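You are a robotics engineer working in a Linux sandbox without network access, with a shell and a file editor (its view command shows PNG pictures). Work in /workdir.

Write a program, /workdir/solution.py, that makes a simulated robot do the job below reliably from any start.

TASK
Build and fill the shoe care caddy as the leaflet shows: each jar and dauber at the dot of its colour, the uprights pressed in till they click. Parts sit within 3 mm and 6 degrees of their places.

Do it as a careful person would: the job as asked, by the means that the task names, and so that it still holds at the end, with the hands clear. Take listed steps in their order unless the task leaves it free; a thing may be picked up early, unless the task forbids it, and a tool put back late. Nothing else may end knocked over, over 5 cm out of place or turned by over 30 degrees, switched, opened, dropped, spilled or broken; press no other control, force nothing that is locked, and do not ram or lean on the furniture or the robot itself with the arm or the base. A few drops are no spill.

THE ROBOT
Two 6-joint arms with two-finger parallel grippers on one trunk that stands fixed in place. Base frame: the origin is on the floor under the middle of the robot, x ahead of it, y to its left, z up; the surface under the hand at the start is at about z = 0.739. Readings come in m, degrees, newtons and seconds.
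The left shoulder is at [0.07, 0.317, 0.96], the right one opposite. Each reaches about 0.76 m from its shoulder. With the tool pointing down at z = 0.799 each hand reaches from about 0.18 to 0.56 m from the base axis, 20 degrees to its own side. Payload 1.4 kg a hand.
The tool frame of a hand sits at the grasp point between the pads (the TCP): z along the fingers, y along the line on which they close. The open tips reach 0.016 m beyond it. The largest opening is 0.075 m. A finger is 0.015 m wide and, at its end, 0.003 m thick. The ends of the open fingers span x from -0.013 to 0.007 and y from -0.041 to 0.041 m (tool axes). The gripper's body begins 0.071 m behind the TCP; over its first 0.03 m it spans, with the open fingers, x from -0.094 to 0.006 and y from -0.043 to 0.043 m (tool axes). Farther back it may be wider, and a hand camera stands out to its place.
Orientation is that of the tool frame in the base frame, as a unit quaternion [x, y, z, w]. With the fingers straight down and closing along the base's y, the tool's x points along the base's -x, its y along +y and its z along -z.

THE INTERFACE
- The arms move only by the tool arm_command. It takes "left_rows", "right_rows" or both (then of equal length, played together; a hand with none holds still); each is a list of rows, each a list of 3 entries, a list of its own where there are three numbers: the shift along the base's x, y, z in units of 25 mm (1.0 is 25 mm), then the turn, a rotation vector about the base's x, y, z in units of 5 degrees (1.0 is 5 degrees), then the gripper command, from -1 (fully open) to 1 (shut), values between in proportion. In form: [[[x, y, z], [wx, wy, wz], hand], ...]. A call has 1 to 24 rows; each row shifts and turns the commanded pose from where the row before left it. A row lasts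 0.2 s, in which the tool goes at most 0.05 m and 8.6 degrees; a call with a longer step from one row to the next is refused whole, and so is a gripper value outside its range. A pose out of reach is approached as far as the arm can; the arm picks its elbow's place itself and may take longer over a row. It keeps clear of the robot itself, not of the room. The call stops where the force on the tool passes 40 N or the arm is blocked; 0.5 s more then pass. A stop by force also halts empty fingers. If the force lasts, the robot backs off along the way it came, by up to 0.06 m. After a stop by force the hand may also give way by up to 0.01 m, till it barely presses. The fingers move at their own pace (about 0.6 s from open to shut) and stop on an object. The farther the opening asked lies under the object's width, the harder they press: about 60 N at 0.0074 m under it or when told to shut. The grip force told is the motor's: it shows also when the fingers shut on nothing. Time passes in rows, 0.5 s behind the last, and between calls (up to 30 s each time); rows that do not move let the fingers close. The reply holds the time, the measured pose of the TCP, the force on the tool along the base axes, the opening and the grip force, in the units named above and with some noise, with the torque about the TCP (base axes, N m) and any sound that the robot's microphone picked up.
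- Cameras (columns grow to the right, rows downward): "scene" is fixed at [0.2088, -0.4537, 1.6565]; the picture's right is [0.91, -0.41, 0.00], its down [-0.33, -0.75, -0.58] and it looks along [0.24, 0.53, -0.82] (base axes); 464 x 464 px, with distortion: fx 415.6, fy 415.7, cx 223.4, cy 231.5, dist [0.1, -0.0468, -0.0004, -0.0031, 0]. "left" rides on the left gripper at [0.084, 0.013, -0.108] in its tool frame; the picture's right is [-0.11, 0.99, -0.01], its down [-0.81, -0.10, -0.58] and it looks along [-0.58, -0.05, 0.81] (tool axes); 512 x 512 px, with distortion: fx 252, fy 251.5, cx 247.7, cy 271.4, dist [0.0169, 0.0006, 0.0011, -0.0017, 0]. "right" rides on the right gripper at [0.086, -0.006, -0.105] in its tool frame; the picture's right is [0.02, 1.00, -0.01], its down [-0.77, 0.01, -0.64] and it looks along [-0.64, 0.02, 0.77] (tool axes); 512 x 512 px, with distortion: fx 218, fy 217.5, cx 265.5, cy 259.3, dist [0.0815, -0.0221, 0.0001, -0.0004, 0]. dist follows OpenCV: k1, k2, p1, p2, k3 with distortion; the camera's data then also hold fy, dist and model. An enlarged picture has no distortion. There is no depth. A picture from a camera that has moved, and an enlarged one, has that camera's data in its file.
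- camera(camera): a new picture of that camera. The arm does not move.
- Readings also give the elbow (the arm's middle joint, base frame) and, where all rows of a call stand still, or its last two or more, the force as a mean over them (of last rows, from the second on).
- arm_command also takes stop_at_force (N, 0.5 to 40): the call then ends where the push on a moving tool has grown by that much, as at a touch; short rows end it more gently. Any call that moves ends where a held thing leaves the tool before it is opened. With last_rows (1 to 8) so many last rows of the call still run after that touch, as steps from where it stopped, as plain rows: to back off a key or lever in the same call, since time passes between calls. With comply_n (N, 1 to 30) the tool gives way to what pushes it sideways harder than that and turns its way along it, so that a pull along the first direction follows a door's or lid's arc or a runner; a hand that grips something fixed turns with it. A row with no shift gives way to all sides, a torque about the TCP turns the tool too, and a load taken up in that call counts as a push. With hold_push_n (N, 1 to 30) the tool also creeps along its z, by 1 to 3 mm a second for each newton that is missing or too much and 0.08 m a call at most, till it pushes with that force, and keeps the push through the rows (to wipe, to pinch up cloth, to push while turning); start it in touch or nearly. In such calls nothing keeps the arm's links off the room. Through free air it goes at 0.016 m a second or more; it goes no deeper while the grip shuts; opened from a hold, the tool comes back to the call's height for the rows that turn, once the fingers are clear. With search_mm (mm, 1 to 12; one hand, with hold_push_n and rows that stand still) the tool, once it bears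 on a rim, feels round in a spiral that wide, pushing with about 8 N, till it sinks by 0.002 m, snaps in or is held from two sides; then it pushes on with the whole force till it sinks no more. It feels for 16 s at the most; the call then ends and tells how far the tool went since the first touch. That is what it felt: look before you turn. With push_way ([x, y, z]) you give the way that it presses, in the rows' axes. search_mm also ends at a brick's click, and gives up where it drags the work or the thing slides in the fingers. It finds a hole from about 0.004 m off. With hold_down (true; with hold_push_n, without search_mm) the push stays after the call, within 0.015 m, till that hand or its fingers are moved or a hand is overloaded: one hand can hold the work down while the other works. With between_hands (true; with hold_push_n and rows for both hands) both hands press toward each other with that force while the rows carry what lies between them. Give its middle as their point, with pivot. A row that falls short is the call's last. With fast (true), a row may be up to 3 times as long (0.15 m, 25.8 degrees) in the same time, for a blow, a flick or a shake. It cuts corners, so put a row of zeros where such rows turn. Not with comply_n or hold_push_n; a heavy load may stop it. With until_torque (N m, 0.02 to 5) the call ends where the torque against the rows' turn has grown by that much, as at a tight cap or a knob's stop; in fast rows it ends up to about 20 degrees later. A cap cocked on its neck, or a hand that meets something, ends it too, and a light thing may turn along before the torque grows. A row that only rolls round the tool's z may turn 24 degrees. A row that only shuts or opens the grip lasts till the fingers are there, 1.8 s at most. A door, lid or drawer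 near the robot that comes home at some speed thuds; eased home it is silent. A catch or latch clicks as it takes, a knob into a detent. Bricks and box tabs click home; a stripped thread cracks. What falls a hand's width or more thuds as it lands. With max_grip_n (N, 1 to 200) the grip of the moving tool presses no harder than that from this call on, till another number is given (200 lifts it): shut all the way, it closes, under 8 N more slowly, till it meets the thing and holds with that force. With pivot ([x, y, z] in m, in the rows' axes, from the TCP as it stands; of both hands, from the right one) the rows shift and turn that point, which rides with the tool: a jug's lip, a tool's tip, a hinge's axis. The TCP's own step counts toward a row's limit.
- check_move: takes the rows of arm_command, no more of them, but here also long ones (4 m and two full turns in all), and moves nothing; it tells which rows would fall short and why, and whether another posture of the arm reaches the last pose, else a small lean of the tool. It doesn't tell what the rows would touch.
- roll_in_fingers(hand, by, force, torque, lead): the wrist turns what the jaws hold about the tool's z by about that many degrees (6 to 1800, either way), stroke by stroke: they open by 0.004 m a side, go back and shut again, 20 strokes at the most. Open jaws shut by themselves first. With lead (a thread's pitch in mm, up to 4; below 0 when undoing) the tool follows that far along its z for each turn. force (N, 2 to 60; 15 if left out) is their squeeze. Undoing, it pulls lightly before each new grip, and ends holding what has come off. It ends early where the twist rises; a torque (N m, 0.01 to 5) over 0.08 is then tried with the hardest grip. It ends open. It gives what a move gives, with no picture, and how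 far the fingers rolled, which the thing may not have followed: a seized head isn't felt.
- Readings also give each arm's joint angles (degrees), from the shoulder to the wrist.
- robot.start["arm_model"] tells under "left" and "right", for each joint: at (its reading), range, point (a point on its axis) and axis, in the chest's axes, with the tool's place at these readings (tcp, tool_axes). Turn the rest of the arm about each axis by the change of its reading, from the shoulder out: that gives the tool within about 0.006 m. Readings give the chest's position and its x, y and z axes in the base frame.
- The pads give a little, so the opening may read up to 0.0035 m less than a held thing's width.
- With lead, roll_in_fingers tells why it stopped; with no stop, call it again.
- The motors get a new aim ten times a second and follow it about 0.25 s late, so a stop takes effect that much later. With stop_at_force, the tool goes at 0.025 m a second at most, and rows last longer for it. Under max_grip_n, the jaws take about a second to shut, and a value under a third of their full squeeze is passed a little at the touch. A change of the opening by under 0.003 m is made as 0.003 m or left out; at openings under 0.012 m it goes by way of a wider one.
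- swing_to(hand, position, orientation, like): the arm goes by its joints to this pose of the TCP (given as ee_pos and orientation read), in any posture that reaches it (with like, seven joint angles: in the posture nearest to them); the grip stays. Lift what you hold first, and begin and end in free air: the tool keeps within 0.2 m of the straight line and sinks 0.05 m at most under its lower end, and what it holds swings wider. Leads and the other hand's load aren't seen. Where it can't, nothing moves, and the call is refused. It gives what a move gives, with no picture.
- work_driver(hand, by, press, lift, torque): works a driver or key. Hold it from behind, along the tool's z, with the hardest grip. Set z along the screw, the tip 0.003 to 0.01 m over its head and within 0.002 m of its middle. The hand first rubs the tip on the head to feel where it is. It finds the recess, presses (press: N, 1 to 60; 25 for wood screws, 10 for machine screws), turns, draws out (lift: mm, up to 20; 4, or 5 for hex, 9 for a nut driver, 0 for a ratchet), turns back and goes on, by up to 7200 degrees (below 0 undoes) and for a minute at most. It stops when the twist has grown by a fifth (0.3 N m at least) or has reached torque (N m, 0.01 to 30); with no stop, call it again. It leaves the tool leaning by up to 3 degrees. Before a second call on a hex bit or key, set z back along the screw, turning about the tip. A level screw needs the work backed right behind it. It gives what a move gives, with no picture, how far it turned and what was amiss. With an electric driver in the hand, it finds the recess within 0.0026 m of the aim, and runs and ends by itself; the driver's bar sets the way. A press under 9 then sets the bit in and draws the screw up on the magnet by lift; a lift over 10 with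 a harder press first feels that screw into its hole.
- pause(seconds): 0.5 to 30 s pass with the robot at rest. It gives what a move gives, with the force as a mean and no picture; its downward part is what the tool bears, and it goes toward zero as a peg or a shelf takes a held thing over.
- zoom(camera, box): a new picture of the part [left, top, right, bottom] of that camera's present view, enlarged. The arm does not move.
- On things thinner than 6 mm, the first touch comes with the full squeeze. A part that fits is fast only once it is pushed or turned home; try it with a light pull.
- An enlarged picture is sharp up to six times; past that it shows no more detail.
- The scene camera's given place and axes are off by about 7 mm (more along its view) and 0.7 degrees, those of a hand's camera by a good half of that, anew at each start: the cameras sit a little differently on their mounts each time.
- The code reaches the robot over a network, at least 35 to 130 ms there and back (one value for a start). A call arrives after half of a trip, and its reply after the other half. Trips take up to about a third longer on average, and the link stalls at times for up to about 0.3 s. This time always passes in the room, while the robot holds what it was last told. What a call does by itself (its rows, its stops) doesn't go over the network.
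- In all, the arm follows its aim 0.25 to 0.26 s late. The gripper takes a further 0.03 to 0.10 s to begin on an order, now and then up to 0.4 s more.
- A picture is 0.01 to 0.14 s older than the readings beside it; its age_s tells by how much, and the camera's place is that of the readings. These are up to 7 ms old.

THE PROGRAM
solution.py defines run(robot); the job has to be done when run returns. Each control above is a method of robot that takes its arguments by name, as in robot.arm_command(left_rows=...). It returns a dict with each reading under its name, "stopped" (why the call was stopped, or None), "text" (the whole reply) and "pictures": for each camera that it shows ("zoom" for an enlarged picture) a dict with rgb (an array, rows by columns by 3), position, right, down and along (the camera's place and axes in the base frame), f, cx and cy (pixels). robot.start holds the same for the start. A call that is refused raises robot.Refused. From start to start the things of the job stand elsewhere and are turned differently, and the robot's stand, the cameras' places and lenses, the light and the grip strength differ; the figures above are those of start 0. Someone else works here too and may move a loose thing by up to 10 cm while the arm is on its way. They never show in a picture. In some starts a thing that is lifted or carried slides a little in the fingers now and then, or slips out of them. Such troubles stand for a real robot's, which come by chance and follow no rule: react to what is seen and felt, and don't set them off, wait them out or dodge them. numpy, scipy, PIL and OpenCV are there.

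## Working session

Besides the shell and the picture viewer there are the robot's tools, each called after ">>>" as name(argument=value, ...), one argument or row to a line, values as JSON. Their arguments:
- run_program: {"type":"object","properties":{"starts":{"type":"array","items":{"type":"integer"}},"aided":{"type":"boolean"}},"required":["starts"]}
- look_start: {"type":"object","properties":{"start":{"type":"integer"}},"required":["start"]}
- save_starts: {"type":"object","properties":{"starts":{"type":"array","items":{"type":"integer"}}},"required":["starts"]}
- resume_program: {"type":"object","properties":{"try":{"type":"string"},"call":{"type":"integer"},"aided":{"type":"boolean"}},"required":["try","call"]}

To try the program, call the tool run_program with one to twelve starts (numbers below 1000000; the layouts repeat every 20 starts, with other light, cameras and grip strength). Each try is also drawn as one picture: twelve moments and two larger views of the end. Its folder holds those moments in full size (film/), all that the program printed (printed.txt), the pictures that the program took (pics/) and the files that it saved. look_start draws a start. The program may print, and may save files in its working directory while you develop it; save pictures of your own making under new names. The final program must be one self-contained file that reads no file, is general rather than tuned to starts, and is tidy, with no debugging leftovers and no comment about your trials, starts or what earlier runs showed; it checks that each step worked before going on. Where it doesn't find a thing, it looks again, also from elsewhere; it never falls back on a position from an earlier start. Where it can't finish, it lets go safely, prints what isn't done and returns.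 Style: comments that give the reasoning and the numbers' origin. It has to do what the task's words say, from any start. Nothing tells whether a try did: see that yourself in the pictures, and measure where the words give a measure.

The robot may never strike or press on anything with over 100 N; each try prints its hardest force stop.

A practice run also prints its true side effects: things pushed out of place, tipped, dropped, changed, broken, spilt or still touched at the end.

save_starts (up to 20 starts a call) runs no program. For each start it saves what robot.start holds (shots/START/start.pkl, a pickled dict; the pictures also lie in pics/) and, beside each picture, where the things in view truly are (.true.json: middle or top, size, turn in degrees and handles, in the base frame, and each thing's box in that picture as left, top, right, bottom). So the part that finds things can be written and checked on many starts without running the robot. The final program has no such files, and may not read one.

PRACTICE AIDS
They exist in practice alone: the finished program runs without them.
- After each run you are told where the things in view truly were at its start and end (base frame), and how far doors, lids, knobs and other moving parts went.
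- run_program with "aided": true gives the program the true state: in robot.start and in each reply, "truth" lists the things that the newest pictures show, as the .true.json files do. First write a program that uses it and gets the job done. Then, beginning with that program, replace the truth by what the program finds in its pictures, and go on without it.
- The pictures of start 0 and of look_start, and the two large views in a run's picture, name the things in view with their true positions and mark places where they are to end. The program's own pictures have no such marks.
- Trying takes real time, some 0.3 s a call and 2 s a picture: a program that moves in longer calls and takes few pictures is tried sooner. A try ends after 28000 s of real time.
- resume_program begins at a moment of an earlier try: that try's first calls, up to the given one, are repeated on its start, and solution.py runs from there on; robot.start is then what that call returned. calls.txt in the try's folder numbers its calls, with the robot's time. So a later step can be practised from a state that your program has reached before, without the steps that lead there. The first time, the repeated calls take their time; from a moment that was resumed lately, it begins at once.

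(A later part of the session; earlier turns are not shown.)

```bash
cd /workdir && cat src/60_find.py
```

```text
# ------------------------------------------------------------------------------------------------
# Finding the parts: colour tells where one may be, and its edges prove it and place it.
# ------------------------------------------------------------------------------------------------
# Typical looks, lit and shaded, taken from pictures: tint (red, blue) and log brightness, each less
# the table's in the same picture, which takes out the light's and the camera's cast.
LOOKS = {"table": [(0, 0, 0), (0, 0, -0.5)],
         "pale": [(0.14, 0.07, 0.2), (0.13, 0.05, -0.3)],
         "black": [(0.12, 0.08, -1.25), (0.13, 0, -2.2)],
         "wood": [(0.35, -0.2, 0.25), (0.46, -0.33, 0), (0.47, -0.42, -0.4), (0.48, -0.53, -1)],
         "dark wood": [(0.33, 0, -0.35), (0.42, -0.12, -0.6), (0.35, -0.15, -1.1)],
         "brown": [(0.58, -0.24, -0.1), (0.66, -0.42, -0.4), (0.65, -0.25, -0.9)],
         "red": [(1, 0.1, -0.2), (1.35, 0.25, -0.1), (1.5, 0.25, -0.8)],
         "blue": [(-0.3, 0.5, -0.4)]}
PAINTS = list(LOOKS)
BOX_TINT = (0.4, -0.26)
UNSEEN = 0
# The right shape in the right place mostly matches to 0.8 and more, a wrong one seldom to 0.7.
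FOUND, SURE = 0.7, 0.78
# Tall things hide others, and a small one could be seen in a piece of a large one.
SEARCH_ORDER = ("upright", "bar", "brush", "jar", "dauber", "long divider", "short divider", "peg")
Candidate = collections.namedtuple("Candidate", "score pose racked askew")
CELL_PLACES = MAP_ORIGIN + CELL * np.moveaxis(np.indices(MAP_CELLS), 0, -1)


def learn_table_colour(room, views):
    """Each camera's colour for the table, from a circle round the box, most of which is bare."""
    round_box = circle(room.box.pose[:3, 3], room.box.shape.radius + 0.02)
    box_rim = apply(room.box.pose, grid((-120, 120), (-60, -50, 30, 50), [BOX_HEIGHT]) * room.scale * MM)
    for arm in room.arms:
        table, wood = (np.vstack([view.colours_at(points)[view.shows(points)] for view in views if view.arm is arm])
                       for points in (round_box, box_rim))
        arm.table_tint = np.median(tint(table), 0)
        arm.table_light = np.median(table.max(1))
        # The table's own colour varies as much as the box's, so half of their mismatch is laid to it.
        arm.tint_bias = (np.median(tint(wood), 0) - arm.table_tint - BOX_TINT) / 2


def paint_labels(room, view, lenience):
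    """For every second pixel, a bit for each paint that it may have; the robot is blanked out."""
    rgb = view.rgb[::2, ::2]
    tints, light = tint(rgb) - view.arm.table_tint, rgb.max(-1) + np.float32(4)
    bare = length(tints) < 0.08
    usual = np.percentile(light[bare], 60) if bare.mean() > 0.05 else view.arm.table_light
    # Shade changes the brightness about five times as much as the tint.
    features = np.dstack([tints, 0.2 * np.log(light / usual)])
    unbiased = features - np.float32((*view.arm.tint_bias, 0))
    misses = np.array([np.min([length((features if paint == "table" else unbiased) - look)
                               for look in np.float32(np.multiply(looks, (1, 1, 0.2)))], 0)
                       for paint, looks in LOOKS.items()])
    # Woods differ among themselves as much as from the brown cream, so a near second counts too.
    slack = np.reshape([0.12 * (paint in ("wood", "dark wood", "brown")) for paint in PAINTS], (-1, 1, 1))
    slack = np.maximum(slack + lenience * (misses.argmin(0) != PAINTS.index("table")), 0)
    labels = np.packbits(misses <= misses.min(0) + slack, axis=0, bitorder="little")[0]
    coarse = np.arange(3, view.size, 8)
    blocked = ~in_sight(view.pose[:3, 3], view.on_level(grid(coarse, coarse), room.table + 0.02),
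                        view.balls, [room.stand])
    blocked = ndimage.binary_dilation(blocked.reshape(len(coarse), -1).T, iterations=2)
    labels[cv2.resize(blocked.astype(np.uint8), labels.shape) > 0] = UNSEEN
    return labels


def onto_map(view, picture, height, interpolation):
    """A picture from this view, of any size, as it falls on the map cells at this height."""
    plane = np.array([(0, CELL, 0, 0), (CELL, 0, 0, 0), (*MAP_ORIGIN, height, 1)]).T
    local = (inverse(view.pose) @ plane)[:3]
    lens = np.array([(view.focal, 0, view.centre[0]), (0, view.focal, view.centre[1]),
                     (0, 0, view.size / len(picture))])
    cells = cv2.warpPerspective(picture, lens @ local, MAP_CELLS[::-1], borderValue=UNSEEN,
                                flags=interpolation | cv2.WARP_INVERSE_MAP)
    rows, columns = np.ogrid[:MAP_CELLS[0], :MAP_CELLS[1]]
    cells[local[Z, 0] * columns < -local[Z, 1] * rows - local[Z, 2]] = UNSEEN   # behind the camera
    return cells


class Overview:
    """Views laid over each other on level planes. They agree where a surface lies in the plane."""

    def __init__(self, room, views, lenience=0.0):
        self.room, self.views = room, list(views)
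        for view in views:
            if lenience not in view.labels:
                view.labels[lenience] = paint_labels(room, view, lenience)
        self.labels = {view: view.labels[lenience] for view in views}

    def layer(self, view, height, hiding):
        """The view's labels on the map cells at this height, but for those behind the given things."""
        layer = onto_map(view, self.labels[view], height, cv2.INTER_NEAREST)
        eye = view.pose[:3, 3]
        for corners in (apply(thing.pose, solid) for thing in hiding for solid in thing.shape.solids):
            if height < corners[:, Z].max() < eye[Z] - 0.01:
                stretch = (eye[Z] - height) / (eye[Z] - np.maximum(corners[:, 2:], height))
                fill_cells(layer, eye + stretch * (corners - eye), UNSEEN)
        return layer

    def share(self, paint, heights, hiding, if_unseen):
        """For each map cell, the share of the views that see this paint there at all these heights."""
        layers = np.array([[self.layer(view, height, hiding) for height in heights] for view in self.views])
        return (((layers >> PAINTS.index(paint) & 1).all(1).sum(0, np.float32) + 0.5 * if_unseen)
                / ((layers != UNSEEN).all(1).sum(0, np.float32) + 0.5))

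    def painted(self, view, part, poses):
        """For each of these poses, the share of the part that has one of its paints in the view."""
        paints = {part.colour if paint == "cream" else paint for paint in part.shape.paints if paint}
        inner = np.vstack([0.6 * solid[::len(solid) // 8] + 0.4 * solid.mean(0)
                           for solid, paint in zip(part.shape.solids, part.shape.paints) if paint])
        pixels = np.clip(view.pixels(apply(inverse(view.pose) @ poses, inner)), 0, view.size - 1)
        labels = self.labels[view][tuple(pixels.T[::-1].astype(int) // 2)]
        return np.mean(labels & sum(1 << PAINTS.index(paint) for paint in paints) > 0, 0)

    def edges_on_table(self):
        """The places and normals of the edges at the table's height; others blur in the mean."""
        slopes, count = np.zeros((2, *MAP_CELLS, 3), np.float32), np.full((*MAP_CELLS, 1), 0.5)
        for view in self.views:
            shown = self.layer(view, self.room.table, self.room.things()) != UNSEEN
            shown = cv2.erode(shown.astype(np.uint8), np.ones((9, 9)))[..., None]
            slopes += shown * slopes_of(onto_map(view, view.rgb, self.room.table, cv2.INTER_LINEAR))
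            count += shown
        edges, normals = edges_of(slopes / count)
        return CELL_PLACES[edges], normals[:, ::-1]

    def guesses(self, part, rest, count):
        """The likeliest poses for a part resting this way, with a score of up to 1 for each."""
        shape = part.shape
        rest = shift(place(rest, shape.middle) * (-1, -1, 0) + self.room.table * UP) @ rest
        reach = np.arange(-int(shape.radius / CELL) - 6, int(shape.radius / CELL) + 7) * CELL
        plan = grid(reach, reach)

        def inside(height, paint=None):
            points = apply(inverse(rest), np.c_[plan, np.full(len(plan), height)])
            chosen = [paint in (None, each) for each in shape.paints]
            return (shape.distances(points)[:, chosen] < 0).any(1)

        # Cut each piece a little under its top: its paint should fill the cut and end at its rim.
        # On that plane its sides smear towards the camera, and on a lower one away from it, so what
        # both planes have in common is the cut alone.
        floor = self.room.table + part.kind.rack * part.racked
        spans = [np.maximum(apply(rest, solid)[:, Z], floor) for solid in shape.solids]
        hiding, cuts = self.room.things([part]), []
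        for paint, top, bottom in {(paint, round(z.max(), 3), round(z.min(), 3))
                                   for paint, z in zip(shape.paints, spans) if paint}:
            high = max(top - 4 * MM, (top + bottom) / 2)
            cut = inside(high, paint)
            if (cut & ~inside(high + 8 * MM)).sum() > 0.25 * cut.sum():
                away = ndimage.distance_transform_edt(~cut.reshape(len(reach), -1)).ravel() * CELL
                share = self.share(part.colour if paint == "cream" else paint,
                                   (high, max(bottom + top - high, high - 20 * MM)), hiding, 0.35)
                cuts.append((share, plan[cut], plan[(away > 4 * MM) & (away < 10 * MM)]))

        # Only places that put the largest cut's middle on the right paint are scored.
        share, cut, _ = max(cuts, key=lambda each: len(each[1]))
        stride = 1 if len(cut) < 400 else 2
        likely = (ndimage.maximum_filter(share, 3) > 0.4) & ~footprints(hiding, 0)
        places = CELL_PLACES[::stride, ::stride][likely[::stride, ::stride]]
        # Tall things may hide a corner of the table, but its wooden rim looks just like a divider.
        places = places[beyond(self.room.table_edges, places) < (-0.015 if "divider" in part.name else 0.15)]
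        alike = len(part.kind.turns) if abs(rest[Z, Z]) > 0.99 else 1
        yaws = np.arange(0, 2 * np.pi / alike, min(4 * MM / shape.radius, 10 * DEG))
        found = []
        for turn in spin(Z, yaws[:1] if alike > 2 else yaws):
            middles = places - turn[:2, :2] @ cut.mean(0)
            scores = np.mean([sign * 2 * plane[cells_at(middles[:, None] + probes[::len(probes) // 40 + 1]
                                                        @ turn[:2, :2].T)].mean(1)
                              for plane, *both in cuts for sign, probes in zip((1, -1), both)], 0)
            for _ in range(count if len(scores) else 0):
                best = np.argmax(scores)
                found.append((scores[best], shift((*middles[best], 0)) @ turn @ rest))
                scores[length(middles - middles[best]) < 0.02] = 0
        guesses = []
        for score, pose in sorted(found, key=lambda guess: -guess[0]):
            if score > 0.15 and all(length(place(pose - other, shape.middle)) > 0.02 for _, other in guesses):
                guesses.append((score, pose))
        return guesses[:count]


def best_views(views, points, hiding, count):
    """The views that show the points largest, from sides as different as may be."""
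    rays = np.array([view.pose[:3, 3] for view in views]) - points.mean(0)
    worth = np.array([view.shows(points, hiding).mean() ** 2 * view.focal for view in views]) / length(rays)
    chosen = []
    while len(chosen) < count and worth.max() > 0:
        best = np.argmax(worth)
        chosen.append(views[best])
        worth *= np.minimum(length(unit(rays) - unit(rays[best])) / 0.4 + 0.05, 1)
        worth[best] = 0
    return chosen


def is_taken(room, part, pose):
    """Whether this pose puts the part on its known twin or inside another thing, whose edges it borrows."""
    cores = apply(pose, np.array([solid.mean(0) for solid in part.shape.solids]))
    return any(np.mean(thing.distance(cores) < 0) > 0.6
               or thing.kind is part.kind and length(place(pose, part.shape.middle) - thing.middle) < 6 * MM
               for thing in room.things(but=[part]))


def fit_resting(room, part, views, millimetres, tries):
    """Fits a resting part that is about so far off its pose. Returns the match and the pose.

    From one view, the pose is such that the part lies right for that view's hand, errors and all.
    """
    hiding = room.obstacles(but=[part])
    views = best_views(views, apply(part.pose, part.kind.balls[:, :3]), hiding, 5)
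    if not views:
        return 0, part.pose
    if part.askew:
        link = Link(part.pose, spread(millimetres, millimetres * MM / part.shape.arms / DEG),
                    part.pose @ shift(part.shape.middle))
    else:
        # Parts in a rack have a little play, and a round part shows no turn about its own axis.
        loose = 1.5 if part.kind.rack else 0.3
        reach = length((part.corners - part.middle)[:, :2]).max()
        yaw = 0.1 if len(part.kind.turns) > 2 and abs(part.pose[Z, Z]) > 0.9 else millimetres * MM / reach / DEG
        link = Link(part.pose, spread((millimetres, millimetres, loose), (loose, loose, yaw)), shift(part.middle))
    cameras = [Link(view.pose, CAMERA_SPREAD) for view in views]

    def fit_once(tolerance):
        sights = [Sight(view, part.shape, camera, [link], hiding, room.table + part.kind.rack * part.racked + MM)
                  for view, camera in zip(views, cameras)]
        fit(sights, tolerance, 0.5 * MM)
        return match(sights)

    best_of(tries, link, [link, *cameras], lambda: fit_once(np.clip(millimetres / 2, 3, 10) * MM), 0.85)
    if is_taken(room, part, link.pose):
        return 0, part.pose
    return fit_once(MM), (views[0].pose @ inverse(cameras[0].pose) @ link.pose if len(views) == 1 else link.pose)


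def search_resting(room, part, views, millimetres):
    """Like fit_resting, but it tries farther off as well unless the match is a good one."""
    fits = []
    for reach in (millimetres, 2 * millimetres + 3):
        if not any(edges > SURE for edges, _ in fits):
            fits.append(fit_resting(room, part, views, reach, min(3 * reach, 60)))
    return max(fits, key=lambda each: each[0])


def fit_table_edge(room, views, start, end):
    """The match and the ends of the straight edge that runs near these two points on the table."""
    along = end - start
    pose = shift((*(start + end) / 2, room.table)) @ spin(Z, np.arctan2(along[Y], along[X]))
    shape = Shape(1, Piece([-UP[None]], [np.outer((-0.5, 0.5, 0, 0), (length(along) / MM, 0, 0))]))
    link, hiding = Link(pose, spread((0.01, 10, 0.01), (0.01, 0.01, 1))), room.obstacles()
    sights = [Sight(view, shape, Link(view.pose, CAMERA_SPREAD / 3), [link], hiding)
              for view in best_views(views, apply(pose, shape.points[::20]), hiding, 6)]

    def fit_once():
        fit(sights, 6 * MM, MM)
        return match(sights)

    return best_of(16, link, [link], fit_once) if sights else 0, apply(link.pose, shape.points[[0, -1]])[:, :2]


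def table_ends(room, overview):
    """Where the table may end to the left and the right, by edges alone: a wall may have its colour."""
< truncated lines 255-274 >
...e on count as table.
    share = overview.share("table", [room.table], room.things(), room.bare)
    patches, _ = ndimage.label(ndimage.binary_opening(share > 0.6, iterations=5))
    sure = (patches > 0) & (np.bincount(patches.ravel())[patches] * CELL ** 2 > 0.01)
    top = ConvexHull(CELL_PLACES[sure | footprints(room.things(), 15 * MM)])
    # Colour gives the outline only to 15 mm, and jars stand that near a wall, so long sides are fitted.
    outline = cv2.approxPolyDP(top.points[top.vertices].astype(np.float32), 0.015, True)[:, 0]
    # Things hide much of the table's ends, and these have shown as long edges already.
    for enough, guesses in ((0.52, table_ends(room, overview)), (FOUND, zip(outline, np.roll(outline, -1, 0)))):
        for start, end in guesses:
            # The side that the robot stands at has no wall. Elsewhere a slit of 5 to 8 mm shows.
            if length(end - start) > 0.25 and line_through(start, end)[2] < -0.3:
                edges, ends = fit_table_edge(room, overview.views, start, end)
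                if edges > enough:
                    room.sides.append((edges, ends + 5 * MM * line_through(*ends)[:2]))
    # Of all fits of one side the best counts, unless a part lies beyond it.
    middles, points, sides = np.array([thing.middle for thing in room.things()]), [top.points, FREE_AT_FIRST], []
    for _, ends in sorted(room.sides, key=lambda side: -side[0]):
        line = line_through(*ends)
        if all(line[:2] @ side[:2] < 0.7 for side in sides) and beyond(line[None], middles).max() < 0:
            points.append(ends)
            sides.append(line)
    room.table_edges = np.vstack([top.equations, *sides])
    room.walls = np.vstack([ConvexHull(np.vstack(points)).equations, *sides])


def footprints(things, margin):
    """The map cells that lie under these things or within the margin of them."""
    outside = np.ones(MAP_CELLS, np.uint8)
    for thing in things:
        fill_cells(outside, thing.corners, 0)
    return cv2.distanceTransform(outside, cv2.DIST_L2, 5) <= margin / CELL


def map_clutter(room, overview):
    """Whatever is neither bare table nor a part of the kit is in the way."""
    racked = [part for part in room.things() if part.racked]
    bare = ndimage.binary_opening(overview.share("table", [room.table], room.things(), room.bare) > 0.2, iterations=2)
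    bare = ndimage.binary_closing(bare | footprints(room.things(racked), 15 * MM), iterations=3)
    # No view reaches the table right behind a part; a patch that ends there is taken to be bare.
    patches, _ = ndimage.label(~bare)
    away = ~footprints(room.things(racked), 0.07) | footprints(racked, 0)
    room.bare = (bare | ~np.isin(patches, patches[away])) & (beyond(room.walls, CELL_PLACES) < 0)
    # Heights are not seen. Rods and boards lie under 35 mm; a wide patch may be the standing leaflet.
    heights = np.minimum(35 * MM + ndimage.distance_transform_edt(~room.bare) * CELL, TALLEST)
    for part in sorted(racked, key=lambda part: part.kind.rack):
        room.racks[footprints([part], 45 * MM)] = part.kind.rack
    cluttered = ~room.bare & (beyond(room.table_edges, CELL_PLACES) < -15 * MM)
    room.clutter = ndimage.maximum_filter(np.where(room.racks, room.racks, heights) * cluttered, 5)


def close_views(room, part, eyes=()):
    """Two enlarged views of a part from different sides, and not from those of the given eyes."""
    arm = min(room.free_arms(), key=lambda arm: length(part.middle - arm.shoulder))
    room.park(arm.other)
    points, views = apply(part.pose, part.kind.balls[:, :3]), []
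    for _ in range(2):
        go_and_view(room, arm, points, [part], [*eyes, *(view.pose[:3, 3] for view in views)])
        views.append(arm.look_at(points, 0.03))
    return views


def slot_evidence(room, part, views):
    """Above zero if a short divider's slot shows at the end where its pose has it, else below.

    Through the slot one sees the rack or the table, unlike the wood on both sides of it.
    """
    evidence = 0.0
    for view in views:
        face = np.sign(place(inverse(part.pose), view.pose[:3, 3])[X]) * DIVIDER_THICKNESS / 2
        spots = grid([face], SHORT_SLOT_Y + np.array([-5.8, -1.7, 0, 1.7, 5.8]), (11.5, 12.3, 13.1))
        ends = [apply(part.pose, spots * (1, end, 1) * room.scale * MM) for end in (1, -1)]
        if view.shows(np.vstack(ends), room.obstacles([part])).all():
            for sign, points in zip((1, -1), ends):
                colours = np.log(view.colours_at(points) + 8).reshape(5, 3, 3).mean(1)
                evidence += sign * length(colours[1:4, None] - colours[[0, 4]]).min(1).mean()
    return evidence


def find_slot(room, part, views):
    """Turns a short divider's pose end for end if its slot shows at the other end."""
    evidence = slot_evidence(room, part, views)
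    # A view of its face gives 0.5 and more; from above or along it the slot hardly shows.
    if abs(evidence) < 0.4:
        evidence += slot_evidence(room, part, close_views(room, part, part.middle + part.pose[:3, (Y, Z)].T))
    if evidence < 0:
        part.pose = part.pose @ END_FOR_END


def look_closely(room, part, millimetres, other_views=(), flips=FLIPS[:1]):
    """The match if the part rests within about that distance of its pose, which is corrected; else 0."""
    views, start, middle, fits = close_views(room, part), part.pose, shift(part.shape.middle), []
    for part.pose in start @ middle @ flips @ inverse(middle):
        fits.append(search_resting(room, part, [*views, *other_views], millimetres))
    edges, pose = max(fits, key=lambda each: each[0])
    print("CLOSE", part.name, round(edges, 2), (difference(start, pose) / spread(1, 1)).round()[[0, 1, 5]], *[round(each[0], 2) for each in fits[:len(fits) // 4 * 4]])
    part.pose = pose if edges > FOUND else start
    if edges > FOUND and part.kind.name == "short divider" and part.racked:
        find_slot(room, part, views)
    return edges if edges > FOUND else 0


def level_candidates(room, overview, part, rests):
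    """The places on the table or in a rack that the overview suggests for a part."""
    for rest in rests:
        part.racked, part.askew = part.kind.rack > 0 and rest is part.kind.rests[0], False
        # Colour does not tell how a standing upright is turned, nor which way round the box is.
        unclear = {"upright": range(0, 180, 30), "box": (0, 180)} if rest[Z, Z] > 0.9 else {}
        turns = spin(Z, np.radians(unclear.get(part.kind.name, [0])))
        for colour, guess in overview.guesses(part, rest, 4 + min(len(part.refuted), 4)):
            fits = []
            for part.pose in guess @ turns:
                fits.append(fit_resting(room, part, overview.views, 3, 1 + 2 // len(turns)))
            edges, part.pose = max(fits, key=lambda each: each[0])
            # Once the racks are mapped, a part can stand in one only there.
            rackless = part.racked and part.lost_at is not None and not room.racks[cells_at(part.middle)]
            if not rackless and can_lie_so(room, part):
                # The kit is laid out round its box; far things are more likely to be something else.
                yield Candidate(colour + edges - 0.5 * length(part.middle - room.box.middle), part.pose, part.racked, False)


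def can_lie_so(room, part):
    """Not if it reaches into the table or another thing."""
    points = apply(part.pose, part.kind.balls[:, :3])
    gaps = [points[:, Z] - room.table, *(thing.distance(points) for thing in room.things([part]))]
    return np.percentile(np.min(gaps, 0), 5) > -3 * MM


def new_edge_distances(room, view):
    """For each of eight directions, the pixels' distances from such an edge that no known thing explains."""
    edges, normals = edges_of(slopes_of(view.rgb))
    ways = np.full(edges.shape, np.nan)
    ways[edges] = np.arctan2(normals[:, X], -normals[:, Y])
    for thing in room.things():
        points = apply(inverse(view.pose) @ thing.pose, thing.shape.points)
        index = thing.shape.edges_seen_from(place(inverse(thing.pose), view.pose[:3, 3]))
        for pixel in view.pixels(points[index]).astype(int):
            cv2.circle(ways, pixel, 2, np.nan, cv2.FILLED)
    alike = [np.abs(np.sin(ways - way)) < np.sin(20 * DEG) for way in np.arange(8) * np.pi / 8]
    return np.array([cv2.distanceTransform(np.uint8(~each), cv2.DIST_L2, 3) for each in alike])


def tumbled_guesses(room, overview, part):
    """The likeliest poses for a part that fell near where it was lost, onto anything and on any face."""
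    shape, middle = part.shape, shift(part.shape.middle)
    below = (*place(part.lost_at, shape.middle)[:2], room.table)
    views = best_views(overview.views, circle(below + 0.04 * UP, 0.08), room.things(), 6)
    distances = [new_edge_distances(room, view) for view in views]
    tops = np.full(MAP_CELLS, room.table)
    solids = [apply(thing.pose, solid) for thing in room.things() for solid in thing.shape.solids]
    for solid in sorted(solids, key=lambda solid: solid[:, Z].max()):
        fill_cells(tops, solid, solid[:, Z].max())

    def best(poses, window):
        """Of poses that are turned about alike, the one with the best edges and colour, with its score."""
        scores = np.zeros(len(poses))
        for view, distance in zip(views, distances):
            local = inverse(view.pose) @ poses
            index = shape.edges_seen_from(inverse(local[0])[:3, 3])
            index = index[np.searchsorted(np.cumsum(rarity(shape.steps[index])), np.arange(0.01, 1, 0.025))]
            pixels = view.pixels(apply(local, shape.points[index]))
            runs = view.pixels(apply(local, shape.points[index] + shape.steps[index])) - pixels
            ways = np.rint(np.arctan2(runs[..., Y], runs[..., X]) * 8 / np.pi).astype(int) % 8
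            columns, rows = np.moveaxis(np.rint(np.clip(pixels, 0, view.size - 1)).astype(int), -1, 0)
            misses = distance[ways, rows, columns] * local[:, Z, 3:] / view.focal
            scores += np.exp(-(misses / window) ** 2).mean(1) + 0.4 * overview.painted(view, part, poses)
        return scores.max(), poses[scores.argmax()]

    def landings(rest):
        """Poses in one random turn, each let down till it touches something; racks add to that."""
        turn = spin(Z, RANDOM.uniform(0, 2 * np.pi)) @ strays(1, spread(0, RANDOM.uniform(0, 30)))[0] @ rest
        poses = shift(below - place(turn, shape.middle)) @ strays(400, spread((60, 60, 0), 0)) @ turn
        points = apply(poses, part.kind.balls[:, :3])
        lifts = (tops[cells_at(points)] - points[..., Z]).max(1) + RANDOM.exponential(4 * MM, len(poses))
        return shift(np.outer(lifts - 2 * MM, UP)) @ poses

    # The best of many landings are shaken ever less, and judged ever more strictly.
    found = [best(landings(rest), 6 * MM) for rest in RANDOM.choice(part.kind.rests, 600) @ RANDOM.choice(part.kind.flips, 600)]
    for count, millimetres in ((150, 6), (60, 4), (40, 3), (30, 2), (20, 1.5)):
        sigma = spread(millimetres, millimetres * MM / shape.arms / DEG)
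        found = [best(pose @ middle @ strays(200, np.outer(np.linspace(0, 1.3, 200), sigma)) @ inverse(middle),
                      (millimetres / 2 + 2) * MM)
                 for _, pose in sorted(found, key=lambda each: -each[0])[:count]]
    return [pose for _, pose in found]


def askew_candidates(room, overview, part):
    """A part that slipped or was knocked may have come to lie in its seat, or on other things."""
    part.racked, part.askew = False, True
    for index, part.pose in enumerate([room.box.pose @ part.goal, *tumbled_guesses(room, overview, part)]):
        edges, part.pose = fit_resting(room, part, overview.views, 2, 3)
        if index == 0 or can_lie_so(room, part):
            views = best_views(overview.views, part.corners, room.things([part]), 5)
            colour = sum(overview.painted(view, part, part.pose[None])[0] for view in views) / max(len(views), 1)
            yield Candidate(colour / 2 + edges, part.pose, False, True)


def find_part(room, overview, part, rests):
    """Whether a close look bears out one of the likeliest places for the part."""
    candidates, looks, flips = list(level_candidates(room, overview, part, rests)), 3, FLIPS[:1]
    if part.lost_at is not None:
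        # Only a close look tells by slots or a label which way up a part is that fell.
        candidates, looks, flips = [*candidates, *askew_candidates(room, overview, part)], 5, part.kind.flips

    def promise(candidate):
        middle = place(candidate.pose, part.shape.middle)
        return candidate.score - 0.15 * sum(length(middle - other) < 0.02 for other in part.refuted)

    best = Candidate(0, None, False, False)
    for _ in range(min(looks, len(candidates))):
        candidates.sort(key=promise)
        _, part.pose, part.racked, part.askew = candidates.pop()
        with contextlib.suppress(Trouble):
            if (edges := look_closely(room, part, 3, overview.views, flips)) > best.score:
                best = Candidate(edges, part.pose, part.racked, part.askew)
        if best.score > SURE:
            break
        part.refuted.append(part.middle)
    _, part.pose, part.racked, part.askew = best
    return part.pose is not None


def is_there(room, overview, part):
    edges, pose = fit_resting(room, part, overview.views, 3, 3)
    if edges > FOUND:
        part.pose = pose
    return edges > FOUND or look_closely(room, part, 6)


def take_stock(room, views):
    """Checks where everything is, finds what is not there, and maps the free table."""
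    overview, box_pose = Overview(room, views), room.box.pose
    find_walls(room, overview)
    if not (is_there(room, overview, room.box) or find_part(room, overview, room.box, room.box.kind.rests)):
        room.box.pose = box_pose
        raise Trouble("the box is not to be found")
    for part in room.things(but=[room.box]):
        if not is_there(room, overview, part):
            part.lose(part.pose)
    # First as they were laid out; then fallen over too, with colours told apart strictly and loosely.
    for fallen, lenience in ((False, 0), (True, -0.1), (True, 0.1)):
        for part in sorted(room.parts, key=lambda part: SEARCH_ORDER.index(part.kind.name)):
            rests = part.kind.rests if fallen or part.lost_at is not None else part.kind.rests[:1]
            if part.pose is None:
                find_part(room, Overview(room, views, lenience), part, rests)
    find_walls(room, overview)
    map_clutter(room, overview)


def look_everywhere(room, views, count):
    """Surveys the table and takes stock; from more places if a part is still missing."""
    for _ in range(2):
        room.park_both()
        # A missing part may be anywhere, and a jar on the rim of the box is 80 mm high.
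        room.clutter = np.maximum(room.clutter, 0.09)
        take_stock(room, survey(room, views, count))
        if all(part.pose is not None for part in room.parts):
            break
```

```bash
cd /workdir && cat src/65_plan.py src/70_handle.py
```

```text
# ------------------------------------------------------------------------------------------------
# Planning: which hand takes a part, and how. Costs have no unit; 1 is about what a tool that leans
# by 45 degrees costs, and what cannot be done costs infinity.
# ------------------------------------------------------------------------------------------------
BACKED_OFF = shift(-45 * MM * UP)           # along the tool, before a grip and after it
LIFT = 45 * MM * UP                         # clears the deepest rack with room to spare
HOVER = 20 * MM                             # over its seat, where a carried part arrives
LEAVING_GAP = 3 * MM                        # between each open jaw and a part in the box
REGRIP_COST = 3.0

Leg = collections.namedtuple("Leg", "arm grip start end")


def opening_for(grips, in_box):
    return grips["width"] + 2 * LEAVING_GAP if in_box else grips["opening"]


def posture_costs(room, arm, tools, openings, but=None):
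    """What it costs to pass through all the tool poses along the first axis.

    Obstacles count only if a list of those things that do not count is given.
    """
    joints = arm.joints_for(tools)
    spare = arm.room(joints).min(0)
    lean = np.arccos(np.clip(-tools[0, ..., Z, Z], -1, 1))
    costs = np.where(spare > 2 * DEG, 6 * DEG / np.maximum(spare, DEG) + (lean / (45 * DEG)) ** 2, np.inf)
    costs += 3 * arm.shunned(joints).max(0)
    within = np.isfinite(costs)
    if but is not None and within.any():
        parked = arm.other.balls(arm.other.mirrored(PARKED), WIDEST)
        parked = np.vstack([parked[[0, FINGER_COUNT // 2]], parked[FINGER_COUNT:]])   # tips stand for fingers
        openings = np.broadcast_to(openings, joints.shape[:-1])
        gaps = np.full(within.sum(), 0.05)
        # In batches, to spare memory, and each stage only for those postures that passed the last.
        for postures, widths in zip(joints[:, within], openings[:, within]):
            left = np.flatnonzero(gaps > MM)
            for batch in np.split(left, range(500, len(left), 500)):
                gaps[batch] = np.minimum(gaps[batch], room.clearance(arm, postures[batch], widths[batch], parked, but))
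        costs[within] += np.where(gaps > MM, 4 * MM / np.maximum(gaps, MM), np.inf)
    return costs


class Stop:
    """A pose at which a part is taken or left, with the cost of that for each arm and each grip."""

    def __init__(self, room, part, grips, pose, lift, but=None, in_box=False, stage="holding"):
        self.poses = pose @ part.kind.turns
        tools = self.poses[:, None] @ grips[stage]
        tools = np.stack([tools, shift(lift) @ tools, tools, tools @ BACKED_OFF])
        openings = np.repeat([grips["width"], opening_for(grips, in_box)], 2, 0)[:, None]
        costs = np.array([posture_costs(room, arm, tools, openings, but) for arm in room.arms])
        self.costs, self.best_turn = costs.min(1), costs.argmin(1)

    def pose_for(self, choice):
        """Of the poses that look alike, the one that suits this arm and grip best."""
        return self.poses[self.best_turn[choice]]


def way_out(room, part, pose):
    """The step that frees a part: back the way it came if it is in its seat, else up."""
    seat = room.box.pose @ part.goal
    return seat[:3, :3] @ LIFT if length(pose[:3, 3] - seat[:3, 3]) < part.kind.entry + 5 * MM else LIFT


def taking_stop(room, part, pose, but=None):
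    return Stop(room, part, part.kind.grips, pose, way_out(room, part, pose), but, part.box, "taking")


def seat_stop(room, part, grips, box_pose, but=None):
    seat = box_pose @ part.goal
    return Stop(room, part, grips, seat, seat[:3, Z] * (part.kind.entry + HOVER), but, True)


def present_grip(arm):
    return np.array([(*[inverse(arm.held.in_hand)] * 2, arm.width, arm.width + 10 * MM, 0)], GRIP)


def grip_costs(room, part, grips, first_ball=FINGER_COUNT):
    """The grips' own costs for each arm; the hand's balls from the given one on must keep off the part."""
    own = [Thing(part.name, part.shape, np.eye(4))]
    hands = [arm.hand_balls(grips["width"] + 12 * MM)[:, first_ball:] for arm in room.arms]
    gaps = np.array([gap_to_things(carry_balls(grips["taking"], hand), own) for hand in hands])
    return np.where(gaps > 4 * MM, grips["cost"], np.inf)


def cheapest(costs):
    return np.unravel_index(np.argmin(costs), costs.shape)


def free_space(room, but):
    """How far each map cell is from the nearest thing, clutter or edge of the table; negative in them."""
    free = room.bare & ~footprints(room.obstacles(but), 0)
    return (ndimage.distance_transform_edt(free) - ndimage.distance_transform_edt(~free)) * CELL


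def space_round(space, part, poses):
    return space[cells_at(apply(poses, part.kind.balls[:, :3]))].min(-1)


def free_poses(room, part, rest, margin):
    """Random poses on the table between the arms that leave this margin round the part."""
    x, y, yaw = RANDOM.uniform((0.18, -0.45, -np.pi), (0.6, 0.45, np.pi), (12000, 3)).T
    centred = shift(place(rest, part.shape.middle) * (-1, -1, 0)) @ rest
    poses = shift(np.c_[x, y, np.full(len(x), room.table)]) @ spin(Z, yaw) @ centred
    return poses[space_round(free_space(room, [part]), part, poses) > margin]


def plan_carry(room, part, holder=None, but=()):
    """The cost of getting a part into its seat, and the first leg of the way.

    The leg ends at the seat (None) if one grip does it all. Else it ends on the table, where the
    part can be taken anew, by either hand.
    """
    grips, but = part.kind.grips, [part, *but]
    if holder:
        grips = np.append(grips, present_grip(holder))
    own = grip_costs(room, part, grips)
    if holder:
        own[:, -1] = np.inf
        taking = np.full(own.shape, np.inf)
        taking[room.arms.index(holder), -1] = 0
    else:
        start = taking_stop(room, part, part.pose, but)
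        taking = start.costs + own
    seating = seat_stop(room, part, grips, room.box.pose, but).costs
    options = [(taking + seating, None)]
    if np.isfinite(taking.min()) and (taking + seating).min() > taking.min() + seating.min() + REGRIP_COST:
        spots = [Stop(room, part, grips, pose, LIFT, but)
                 for pose in free_poses(room, part, part.kind.on_table[0], 25 * MM)[:80]]
        # Work back from the seat: first with one stop on the table, then with two.
        for _ in range(2):
            onward = [spot.costs + REGRIP_COST + (spot.costs + own + seating).min() for spot in spots]
            seating = np.min([seating, *onward], 0)
        options += [(taking + costs, spot) for costs, spot in zip(onward, spots)]
    costs, spot = min(options, key=lambda option: option[0].min())
    choice = cheapest(costs)
    return costs[choice], Leg(room.arms[choice[0]], grips[choice[1]],
                              None if holder else start.pose_for(choice), spot and spot.pose_for(choice))


def plan_meeting(room, part, pairs):
    """The cost and the two legs of the best handover with one of these pairs of legs, each with its cost.

    The legs come with their ends given in the part's own frame.
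    """
    # Poses at random between the shoulders, so high that the part clears all that is on the table.
    count, height = 80000, room.table + TALLEST + part.shape.radius
    poses = (shift(RANDOM.uniform((0.28, -0.18, height), (0.52, 0.18, height + 0.12), (count, 3)))
             @ strays(count, spread(0, 100)) @ shift(-part.shape.middle))
    chosen = RANDOM.integers(len(pairs), size=count)
    costs, *sides = zip(*pairs)
    costs = np.array(costs)[chosen]
    for legs in sides:
        tools = poses @ np.array([leg.end @ leg.grip["taking"] for leg in legs])[chosen]
        # Nothing has to fit there, so half of the postures' cost counts.
        costs += posture_costs(room, legs[0].arm, np.stack([tools, tools @ BACKED_OFF]), 0) / 2
    for index in np.argsort(costs)[:np.isfinite(costs).sum()]:
        legs = [leg._replace(end=poses[index] @ leg.end) for leg in pairs[chosen[index]][1:]]
        stages = [leg.arm.joints_for(leg.end @ leg.grip["taking"] @ [np.eye(4), BACKED_OFF]) for leg in legs]
        balls = [leg.arm.balls(joints[0], leg.grip["width"] + 8 * MM) for leg, joints in zip(legs, stages)]
        if all(room.clearance(leg.arm, joints, leg.grip["width"] + 8 * MM, other, [part]).min() > 0
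               for leg, joints, other in zip(legs, stages, balls[::-1])):
            return costs[index], legs
    return np.inf, None


def plan_handover(room, part, direct_cost):
    """For a part that fell wrong side up: one hand takes it as it can, and the other from that one.

    Returns the two legs, or None if that is no better than to carry it.
    """
    rescues, grips = part.kind.rescues, part.kind.grips
    start = Stop(room, part, rescues, part.pose, LIFT, [part])
    giving = start.costs + grip_costs(room, part, rescues, 0)
    # A hand that does not reach the seat will do if it can stand the part on the table.
    seating = seat_stop(room, part, grips, room.box.pose, [part]).costs
    standing = np.where(grips["holding"][:, Z, Z] < -np.cos(25 * DEG), seating.min() + 2 * REGRIP_COST, np.inf)
    taking = np.minimum(seating, standing) + grip_costs(room, part, grips)
    options = [(direct_cost - REGRIP_COST, None)]
    for giver, taker in ((0, 1), (1, 0)):
        pairs = []
        gives, takes = (np.flatnonzero(costs < costs.min() + 8) for costs in (giving[giver], taking[taker]))
        for first, second in RANDOM.choice(grid(gives, takes).astype(int), 4000 * bool(len(gives) * len(takes))):
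            legs = (Leg(room.arms[giver], rescues[first], start.pose_for((giver, first)), np.eye(4)),
                    Leg(room.arms[taker], grips[second], None, RANDOM.choice(part.kind.turns)))
            if gap_between(*(carry_balls(leg.end @ leg.grip["taking"], leg.arm.hand_balls(leg.grip["width"] + 8 * MM))
                             for leg in legs)) > ARMS_APART:
                pairs.append((giving[giver, first] + taking[taker, second], *legs))
        if pairs:
            options.append(plan_meeting(room, part, pairs))
    print("HANDOVER", *[round(each[0], 1) for each in options[1:]], giving.min(1).round(1))
    return min(options, key=lambda option: option[0])[1]


def slide_path(start, end):
    """Poses along a straight slide on the table, no more than 10 mm and 4 degrees apart."""
    change = difference(start, end)
    shares = np.linspace(0, 1, int(max(length(change[:2]) / 0.01, abs(change[5]) / (4 * DEG))) + 2)
    return (shift(start[:3, 3] + shares[:, None] * change[:3] * (1, 1, 0)) @ spin(Z, shares * change[5])
            @ shift(-start[:3, 3]) @ start)


def lane_is_free(space, part, start, end):
    """The lane has to be 10 mm wider than the part, or no tighter than where it starts."""
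    margins = space_round(space, part, slide_path(start, end))
    return margins.min() > min(margins[0] - 2 * CELL, 10 * MM)


def hold_costs(room, part, holds, poses, but):
    """What it costs each arm to keep each hold through these poses of the part."""
    tools = np.array(poses)[:, None] @ holds["taking"]
    tools = np.vstack([tools, tools[::max(len(tools) - 1, 1)] @ BACKED_OFF])
    return holds["cost"] + [posture_costs(room, arm, tools, holds["opening"], but) + (np.inf if arm.held else 0)
                            for arm in room.arms]


def holds_at(room, part, pose, but):
    """The 400 best holds on a part in this pose, in all its turns that look alike."""
    holds = part.kind.holds[np.isfinite(grip_costs(room, part, part.kind.holds)).all(0)]
    turned_holds = np.tile(holds, len(part.kind.turns))
    turned_holds["taking"] = (part.kind.turns[:, None] @ holds["taking"]).reshape(-1, 4, 4)
    return turned_holds[np.argsort(hold_costs(room, part, turned_holds, [pose], but).min(0))[:400]]


def tips_on(pose, holds):
    return (pose @ holds["taking"] @ shift(TIP * MM * UP))[..., :3, 3]


def trailing_turn(part, pose, tips, steps):
    """How far a long part swings round, like a trailer, when fingertips on its top draw it along.

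    Friction against turning acts, on average, a quarter of its length from its middle.
    """
    levers = (tips - place(pose, part.shape.middle)) * (1, 1, 0)
    rate = length(levers) / (length(levers) ** 2 + (part.shape.size[X] / 4) ** 2)
    angle = np.arctan2(np.cross(levers, steps)[..., Z], (levers * steps).sum(-1))
    return angle - 2 * np.arctan(np.tan(angle / 2) * np.exp(-rate * length(steps)))


def slide_leg(room, part, holds, start, end, but):
    """The cost of a slide with the best arm and hold for it, and that leg."""
    path, tips = slide_path(start, end), tips_on(start, holds)
    costs = hold_costs(room, part, holds, path[np.linspace(0, len(path) - 1, 6).astype(int)], but)
    misses = trailing_turn(part, start, tips, tips_on(end, holds) - tips) - difference(start, end)[5]
    costs[:, (holds["width"] == 0) & (np.abs(misses) > 3 * DEG)] = np.inf
    choice = cheapest(costs)
    return costs[choice], Leg(room.arms[choice[0]], holds[choice[1]], start, end)


def plan_draw(room, part):
    """The first of one or two slides that bring a far part within easy reach, or None."""
    grips, but = part.kind.grips, [part]
    seating = seat_stop(room, part, grips, room.box.pose, but).costs + grip_costs(room, part, grips)
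    seating = np.minimum(seating, seating.min() + REGRIP_COST)

    def cost_of(way, but=None):
        # The part may fall short by a fifth, and it strays on the way, so each 0.15 m counts as 1.
        there, short = [(taking_stop(room, part, end, but).costs + seating).min()
                        for end in (way[-1], shift(0.2 * (way[-2] - way[-1])[:3, 3]) @ way[-1])]
        return np.clip(short, there, there + 4) + len(way) + length(np.diff(way, axis=0)[:, :3, 3]).sum() / 0.15

    def onward(way, count):
        steps = RANDOM.uniform(-0.25, (0.03, 0.25, 0), (count, 3)) * RANDOM.uniform(0.4, 1, (count, 1)) * (1, 1, 0)
        chosen = RANDOM.choice(holds, count)
        tips = tips_on(way[-1], chosen)
        turns = np.where(chosen["width"] > 0, RANDOM.normal(size=count) * 20 * DEG,
                         trailing_turn(part, way[-1], tips, steps))
        ends = shift(tips + steps) @ spin(Z, turns) @ shift(-tips) @ way[-1]
        return [[*way, end] for end in ends[length(steps) > 0.025] if lane_is_free(space, part, way[-1], end)]

    space, present_cost = free_space(room, but), cost_of([part.pose, part.pose], but)
    holds = holds_at(room, part, part.pose, but)
    straight = onward([part.pose], 500)
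    halfway = (way for way in straight[:80] if slide_leg(room, part, holds, *way, but)[0] < np.inf)
    for ways in (straight, (bent for way in itertools.islice(halfway, 30) for bent in onward(way, 60))):
        options = ((cost_of(way, but), *slide_leg(room, part, holds, *way[:2], but))
                   for way in sorted(ways, key=cost_of)[:60])
        # A slide may be clumsy, as nothing has to fit; a quarter of its cost counts.
        options = ((after + slide / 4, leg) for after, slide, leg in options if after + slide < np.inf)
        cost, leg = min(itertools.islice(options, 15), key=lambda option: option[0], default=(np.inf, None))
        if cost + 1.5 < present_cost:
            return leg
        if present_cost < 7:
            break
    return None


def plan_clearing(room, part):
    """An upright that stands under the arm's way to a far part, and a leg that takes it elsewhere."""
    uprights = [each for each in room.things() if each.kind.name == "upright" and not each.done]
    but = [part, *uprights]
    cost, reach = slide_leg(room, part, holds_at(room, part, part.pose, but), part.pose, part.pose, but)
    balls = reach.arm.balls(reach.arm.joints_for(part.pose @ reach.grip["taking"]), WIDEST)
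    upright = min(uprights, key=lambda each: gap_to_things(balls, [each]), default=None)
    if np.isinf(cost) or not upright or gap_to_things(balls, [upright]) > 0.04:
        return None
    # Held by its broad faces, it is put down square in the direction in which it topples easily.
    grips = upright.kind.grips[upright.kind.grips["width"] == upright.kind.grips["width"].min()]
    start = Stop(room, upright, grips, upright.pose, LIFT, [upright])
    poses = free_poses(room, upright, np.eye(4), 30 * MM)
    away = np.minimum(space_round(free_space(room, [upright]), upright, poses),
                      length(poses[:, None, :2, 3] - balls[:, :2]).min(1) - 0.08)
    for pose in poses[np.argsort(-away)[:200]]:
        spot = Stop(room, upright, grips, pose, LIFT, [upright])
        choice = cheapest(start.costs + spot.costs)
        if spot.costs[choice] < 3 and start.costs[choice] < np.inf:
            return upright, Leg(room.arms[choice[0]], grips[choice[1]], start.pose_for(choice), spot.pose_for(choice))
    return None


def plan_box_move(room):
    """One or two slides that bring the box to where the parts go in with the least trouble."""
    box, space = room.box, free_space(room, [room.box])
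    takings = {}
    for part in room.parts:
        if part.pose is not None and not part.done:
            costs = taking_stop(room, part, part.pose, [part, box]).costs
            # A part that is out of reach now will be drawn near, and can then be taken in any way.
            takings[part] = (np.minimum(costs - costs.min(), REGRIP_COST) if costs.min() < np.inf else 0
                             ) + grip_costs(room, part, part.kind.grips)

    def work(pose, but=None):
        return sum(min((costs + seat_stop(room, part, part.kind.grips, pose, but).costs).min(), 50)
                   for part, costs in takings.items())

    poses = free_poses(room, box, np.eye(4), 15 * MM)
    margins = space_round(space, box, poses)
    roomy = [pose for pose in poses[np.argsort(-margins)[:300]] if lane_is_free(space, box, box.pose, pose)]
    stretch = np.maximum(*[length(poses[:, :3, 3] - arm.shoulder) for arm in room.arms])
    ends = poses[np.argsort(stretch)[:120]]
    # All are sifted by reach alone; the best ones then count the stand and the clutter too.
    ends, kit = sorted(ends, key=work)[:40], room.things()
    costs, present_cost = np.array([work(end, kit) for end in ends]), work(box.pose, kit)
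    print("BOX", len(poses), round(present_cost, 1), np.sort(costs)[:2].round(1))
    for index in np.argsort(costs)[:np.sum(costs < present_cost - 3)]:
        for halts in [[], *([pose] for pose in roomy[:60])]:
            way = list(itertools.pairwise([box.pose, *halts, ends[index]]))
            if lane_is_free(space, box, *way[-1]):
                prices, legs = zip(*[slide_leg(room, box, holds_at(room, box, start, [box]), start, end, [box])
                                     for start, end in way])
                if max(prices) < 5:
                    return legs
    return []
# ------------------------------------------------------------------------------------------------
# Taking parts, sliding them and putting them down.
# ------------------------------------------------------------------------------------------------
ABOVE_TOUCH = shift(6 * MM * UP)     # the corners of leaning fingertips reach 4 mm below their middle


def close_in(room, part, leg):
    """Brings the open hand to the grip, after a last look at the part from just before it."""
    arm, grip, part.pose = leg.arm, leg.grip["taking"], leg.start
    if arm.other.held is not part:
        room.park(arm.other)
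    arm.opening = opening_for(leg.grip, part.box)
    room.travel(arm, arm.joints_for(part.pose @ grip @ BACKED_OFF))
    arm.settle(part.pose @ grip @ BACKED_OFF, 3 * MM)
    # Stretched out low, far from the postures of its calibration, the arm may be 8 mm off.
    edges, pose = search_resting(room, part, [arm.look_at(part.corners, 0.02)], 2)
    print("LAST LOOK", round(edges, 2), (difference(part.pose, pose) / spread(1, 1)).round(1))
    moved = length((pose - part.pose)[:3, 3])
    if edges > 0.6:
        part.pose = pose
    if edges <= 0.6 or moved > 15 * MM:
        raise Trouble(f"the {part.name} is not where it was")
    arm.settle(pose @ grip @ BACKED_OFF, 4 * MM)
    arm.glide(pose @ grip @ shift(-18 * MM * UP))
    if leg.grip["width"]:
        arm.settle(pose @ grip @ shift(-10 * MM * UP), 2 * MM)


def grasp(arm, part, grip):
    free_lead = arm.lead
    arm.settle(part.pose @ grip["taking"])
    # Fingertips that bear on the table jam as they close. In free air the force reads under 7 N here.
    if arm.wrench[0, Z] > 8:
        arm.play([shift(1.5 * MM * UP) @ advance(arm.stated_tool, free_lead)])
    arm.set_jaws(0)
    print("GRASP", round(arm.width * 1000, 1), round(grip["width"] * 1000, 1))
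    # The pads give, so the opening reads up to 3.5 mm short.
    if not max(0.75 * grip["width"] - 2 * MM, 1.5 * MM) < arm.width < grip["width"] + 4 * MM:
        raise arm.mishap(f"the jaws closed to {arm.width / MM:.0f} mm, which is not the {part.name}")
    arm.held, part.in_hand, part.askew = part, inverse(grip["holding"]), False


def let_go(arm, opening=0.0):
    arm.held = None
    # To an opening under 12 mm the gripper goes by way of a wider one.
    arm.set_jaws(max(arm.width + 2 * LEAVING_GAP + 2 * MM, opening, 13 * MM))
    arm.glide(arm.tool @ BACKED_OFF)


def pick_up(room, part, leg):
    close_in(room, part, leg)
    grasp(leg.arm, part, leg.grip)
    part.racked = False
    part.tie_to(None)
    start, lift = leg.arm.tool, way_out(room, part, part.pose)
    # In short stages, each aimed anew, so that the part does not cant in its rack and lift it.
    for share in (0.15, 0.3, 0.55, 1):
        leg.arm.glide(shift(share * lift) @ start, 5 * MM)


def hand_over(room, part, give, take):
    pick_up(room, part, give)
    tool = give.end @ inverse(part.in_hand)
    room.travel(give.arm, give.arm.joints_for(tool))
    give.arm.settle(tool, 2 * MM)
    part.askew = True
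    close_in(room, part, take._replace(start=take.end))
    grasp(take.arm, part, take.grip)
    let_go(give.arm)


def put_down(room, part, leg):
    arm = leg.arm
    room.park(arm.other)
    room.travel(arm, arm.joints_for(shift(LIFT) @ leg.end @ inverse(part.in_hand)))
    arm.settle(shift(8 * MM * UP) @ leg.end @ inverse(part.in_hand), 1.5 * MM)
    # The part may have slid in the fingers, so it is lowered till the arm stops following.
    free_lead = arm.lead
    for _ in range(12):
        if (arm.lead - free_lead)[Z] > -6 * MM:
            arm.glide(shift(-4 * MM * UP) @ arm.tool, 2 * MM)
    arm.play([advance(arm.stated_tool, free_lead)])
    part.pose = leg.end
    let_go(arm)


def set_aside(room, arm):
    """Lays what the hand holds on a free spot: so that it rests if the grip allows, else as it hangs."""
    part, grip, choice = arm.held, present_grip(arm), (room.arms.index(arm), 0)
    hanging = arm.tool @ part.in_hand
    for rests in (part.kind.on_table, [shift(-apply(hanging, part.shape.corners)[:, Z].min() * UP) @ hanging]):
        spots = [Stop(room, part, grip, pose, LIFT, [part])
                 for rest in rests for pose in free_poses(room, part, rest, 25 * MM)[:60]]
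        spot = min(spots, key=lambda spot: spot.costs[choice], default=None)
        if spot and spot.costs[choice] < np.inf:
            return put_down(room, part, Leg(arm, grip[0], None, spot.pose_for(choice)))
    raise Trouble(f"there is no place to lay the {part.name}")


def back_away(room, arm):
    """Gets a hand clear after a step has failed, and notes if it has lost its part."""
    if arm.held and arm.width < 1.5 * MM:
        arm.held.lose(arm.tool @ arm.held.in_hand)
        arm.held = None
    if room.gaps_with_load(arm, arm.joints).min() < 8 * MM or (arm.opening == 0 and not arm.held):
        if arm.held:
            arm.glide(shift(way_out(room, arm.held, arm.tool @ arm.held.in_hand)) @ arm.tool)
        else:
            let_go(arm)


def slide(room, part, leg):
    arm, hold = leg.arm, leg.grip["taking"]
    close_in(room, part, leg)
    if leg.grip["width"]:
        grasp(arm, part, leg.grip)
        # Rolled jaws tilt what they hold onto its rim, and that lifts the hand.
        raised = shift(max(difference(part.pose @ hold, arm.tool)[Z], 0) * UP + 2 * MM * UP)
        path = slide_path(part.pose, leg.end)
        for pose in [*path[::4], path[-1], path[-1]]:
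            arm.glide(raised @ pose @ hold)
        arm.glide(shift(-2 * MM * UP) @ arm.tool)
        let_go(arm, leg.grip["opening"])
    else:
        arm.settle(ABOVE_TOUCH @ part.pose @ hold, 1.5 * MM)
        # 8 N is well over the joints' friction; about half of that is then needed to draw.
        down, along = -8 * UP, 3 * unit(difference(part.pose, leg.end)[:3])
        postures = arm.joints_for(slide_path(part.pose, leg.end) @ hold)
        arm.play([*(arm.pressing(postures[0], share * down) for share in (0.3, 0.6, 1, 1)),
                  *(arm.pressing(joints, down + along) for joints in postures),
                  *(arm.pressing(postures[-1], share * down) for share in (1, 1, 0.5, 0))])
        arm.glide(shift(30 * MM * UP) @ arm.tool)
    part.pose = leg.end
```

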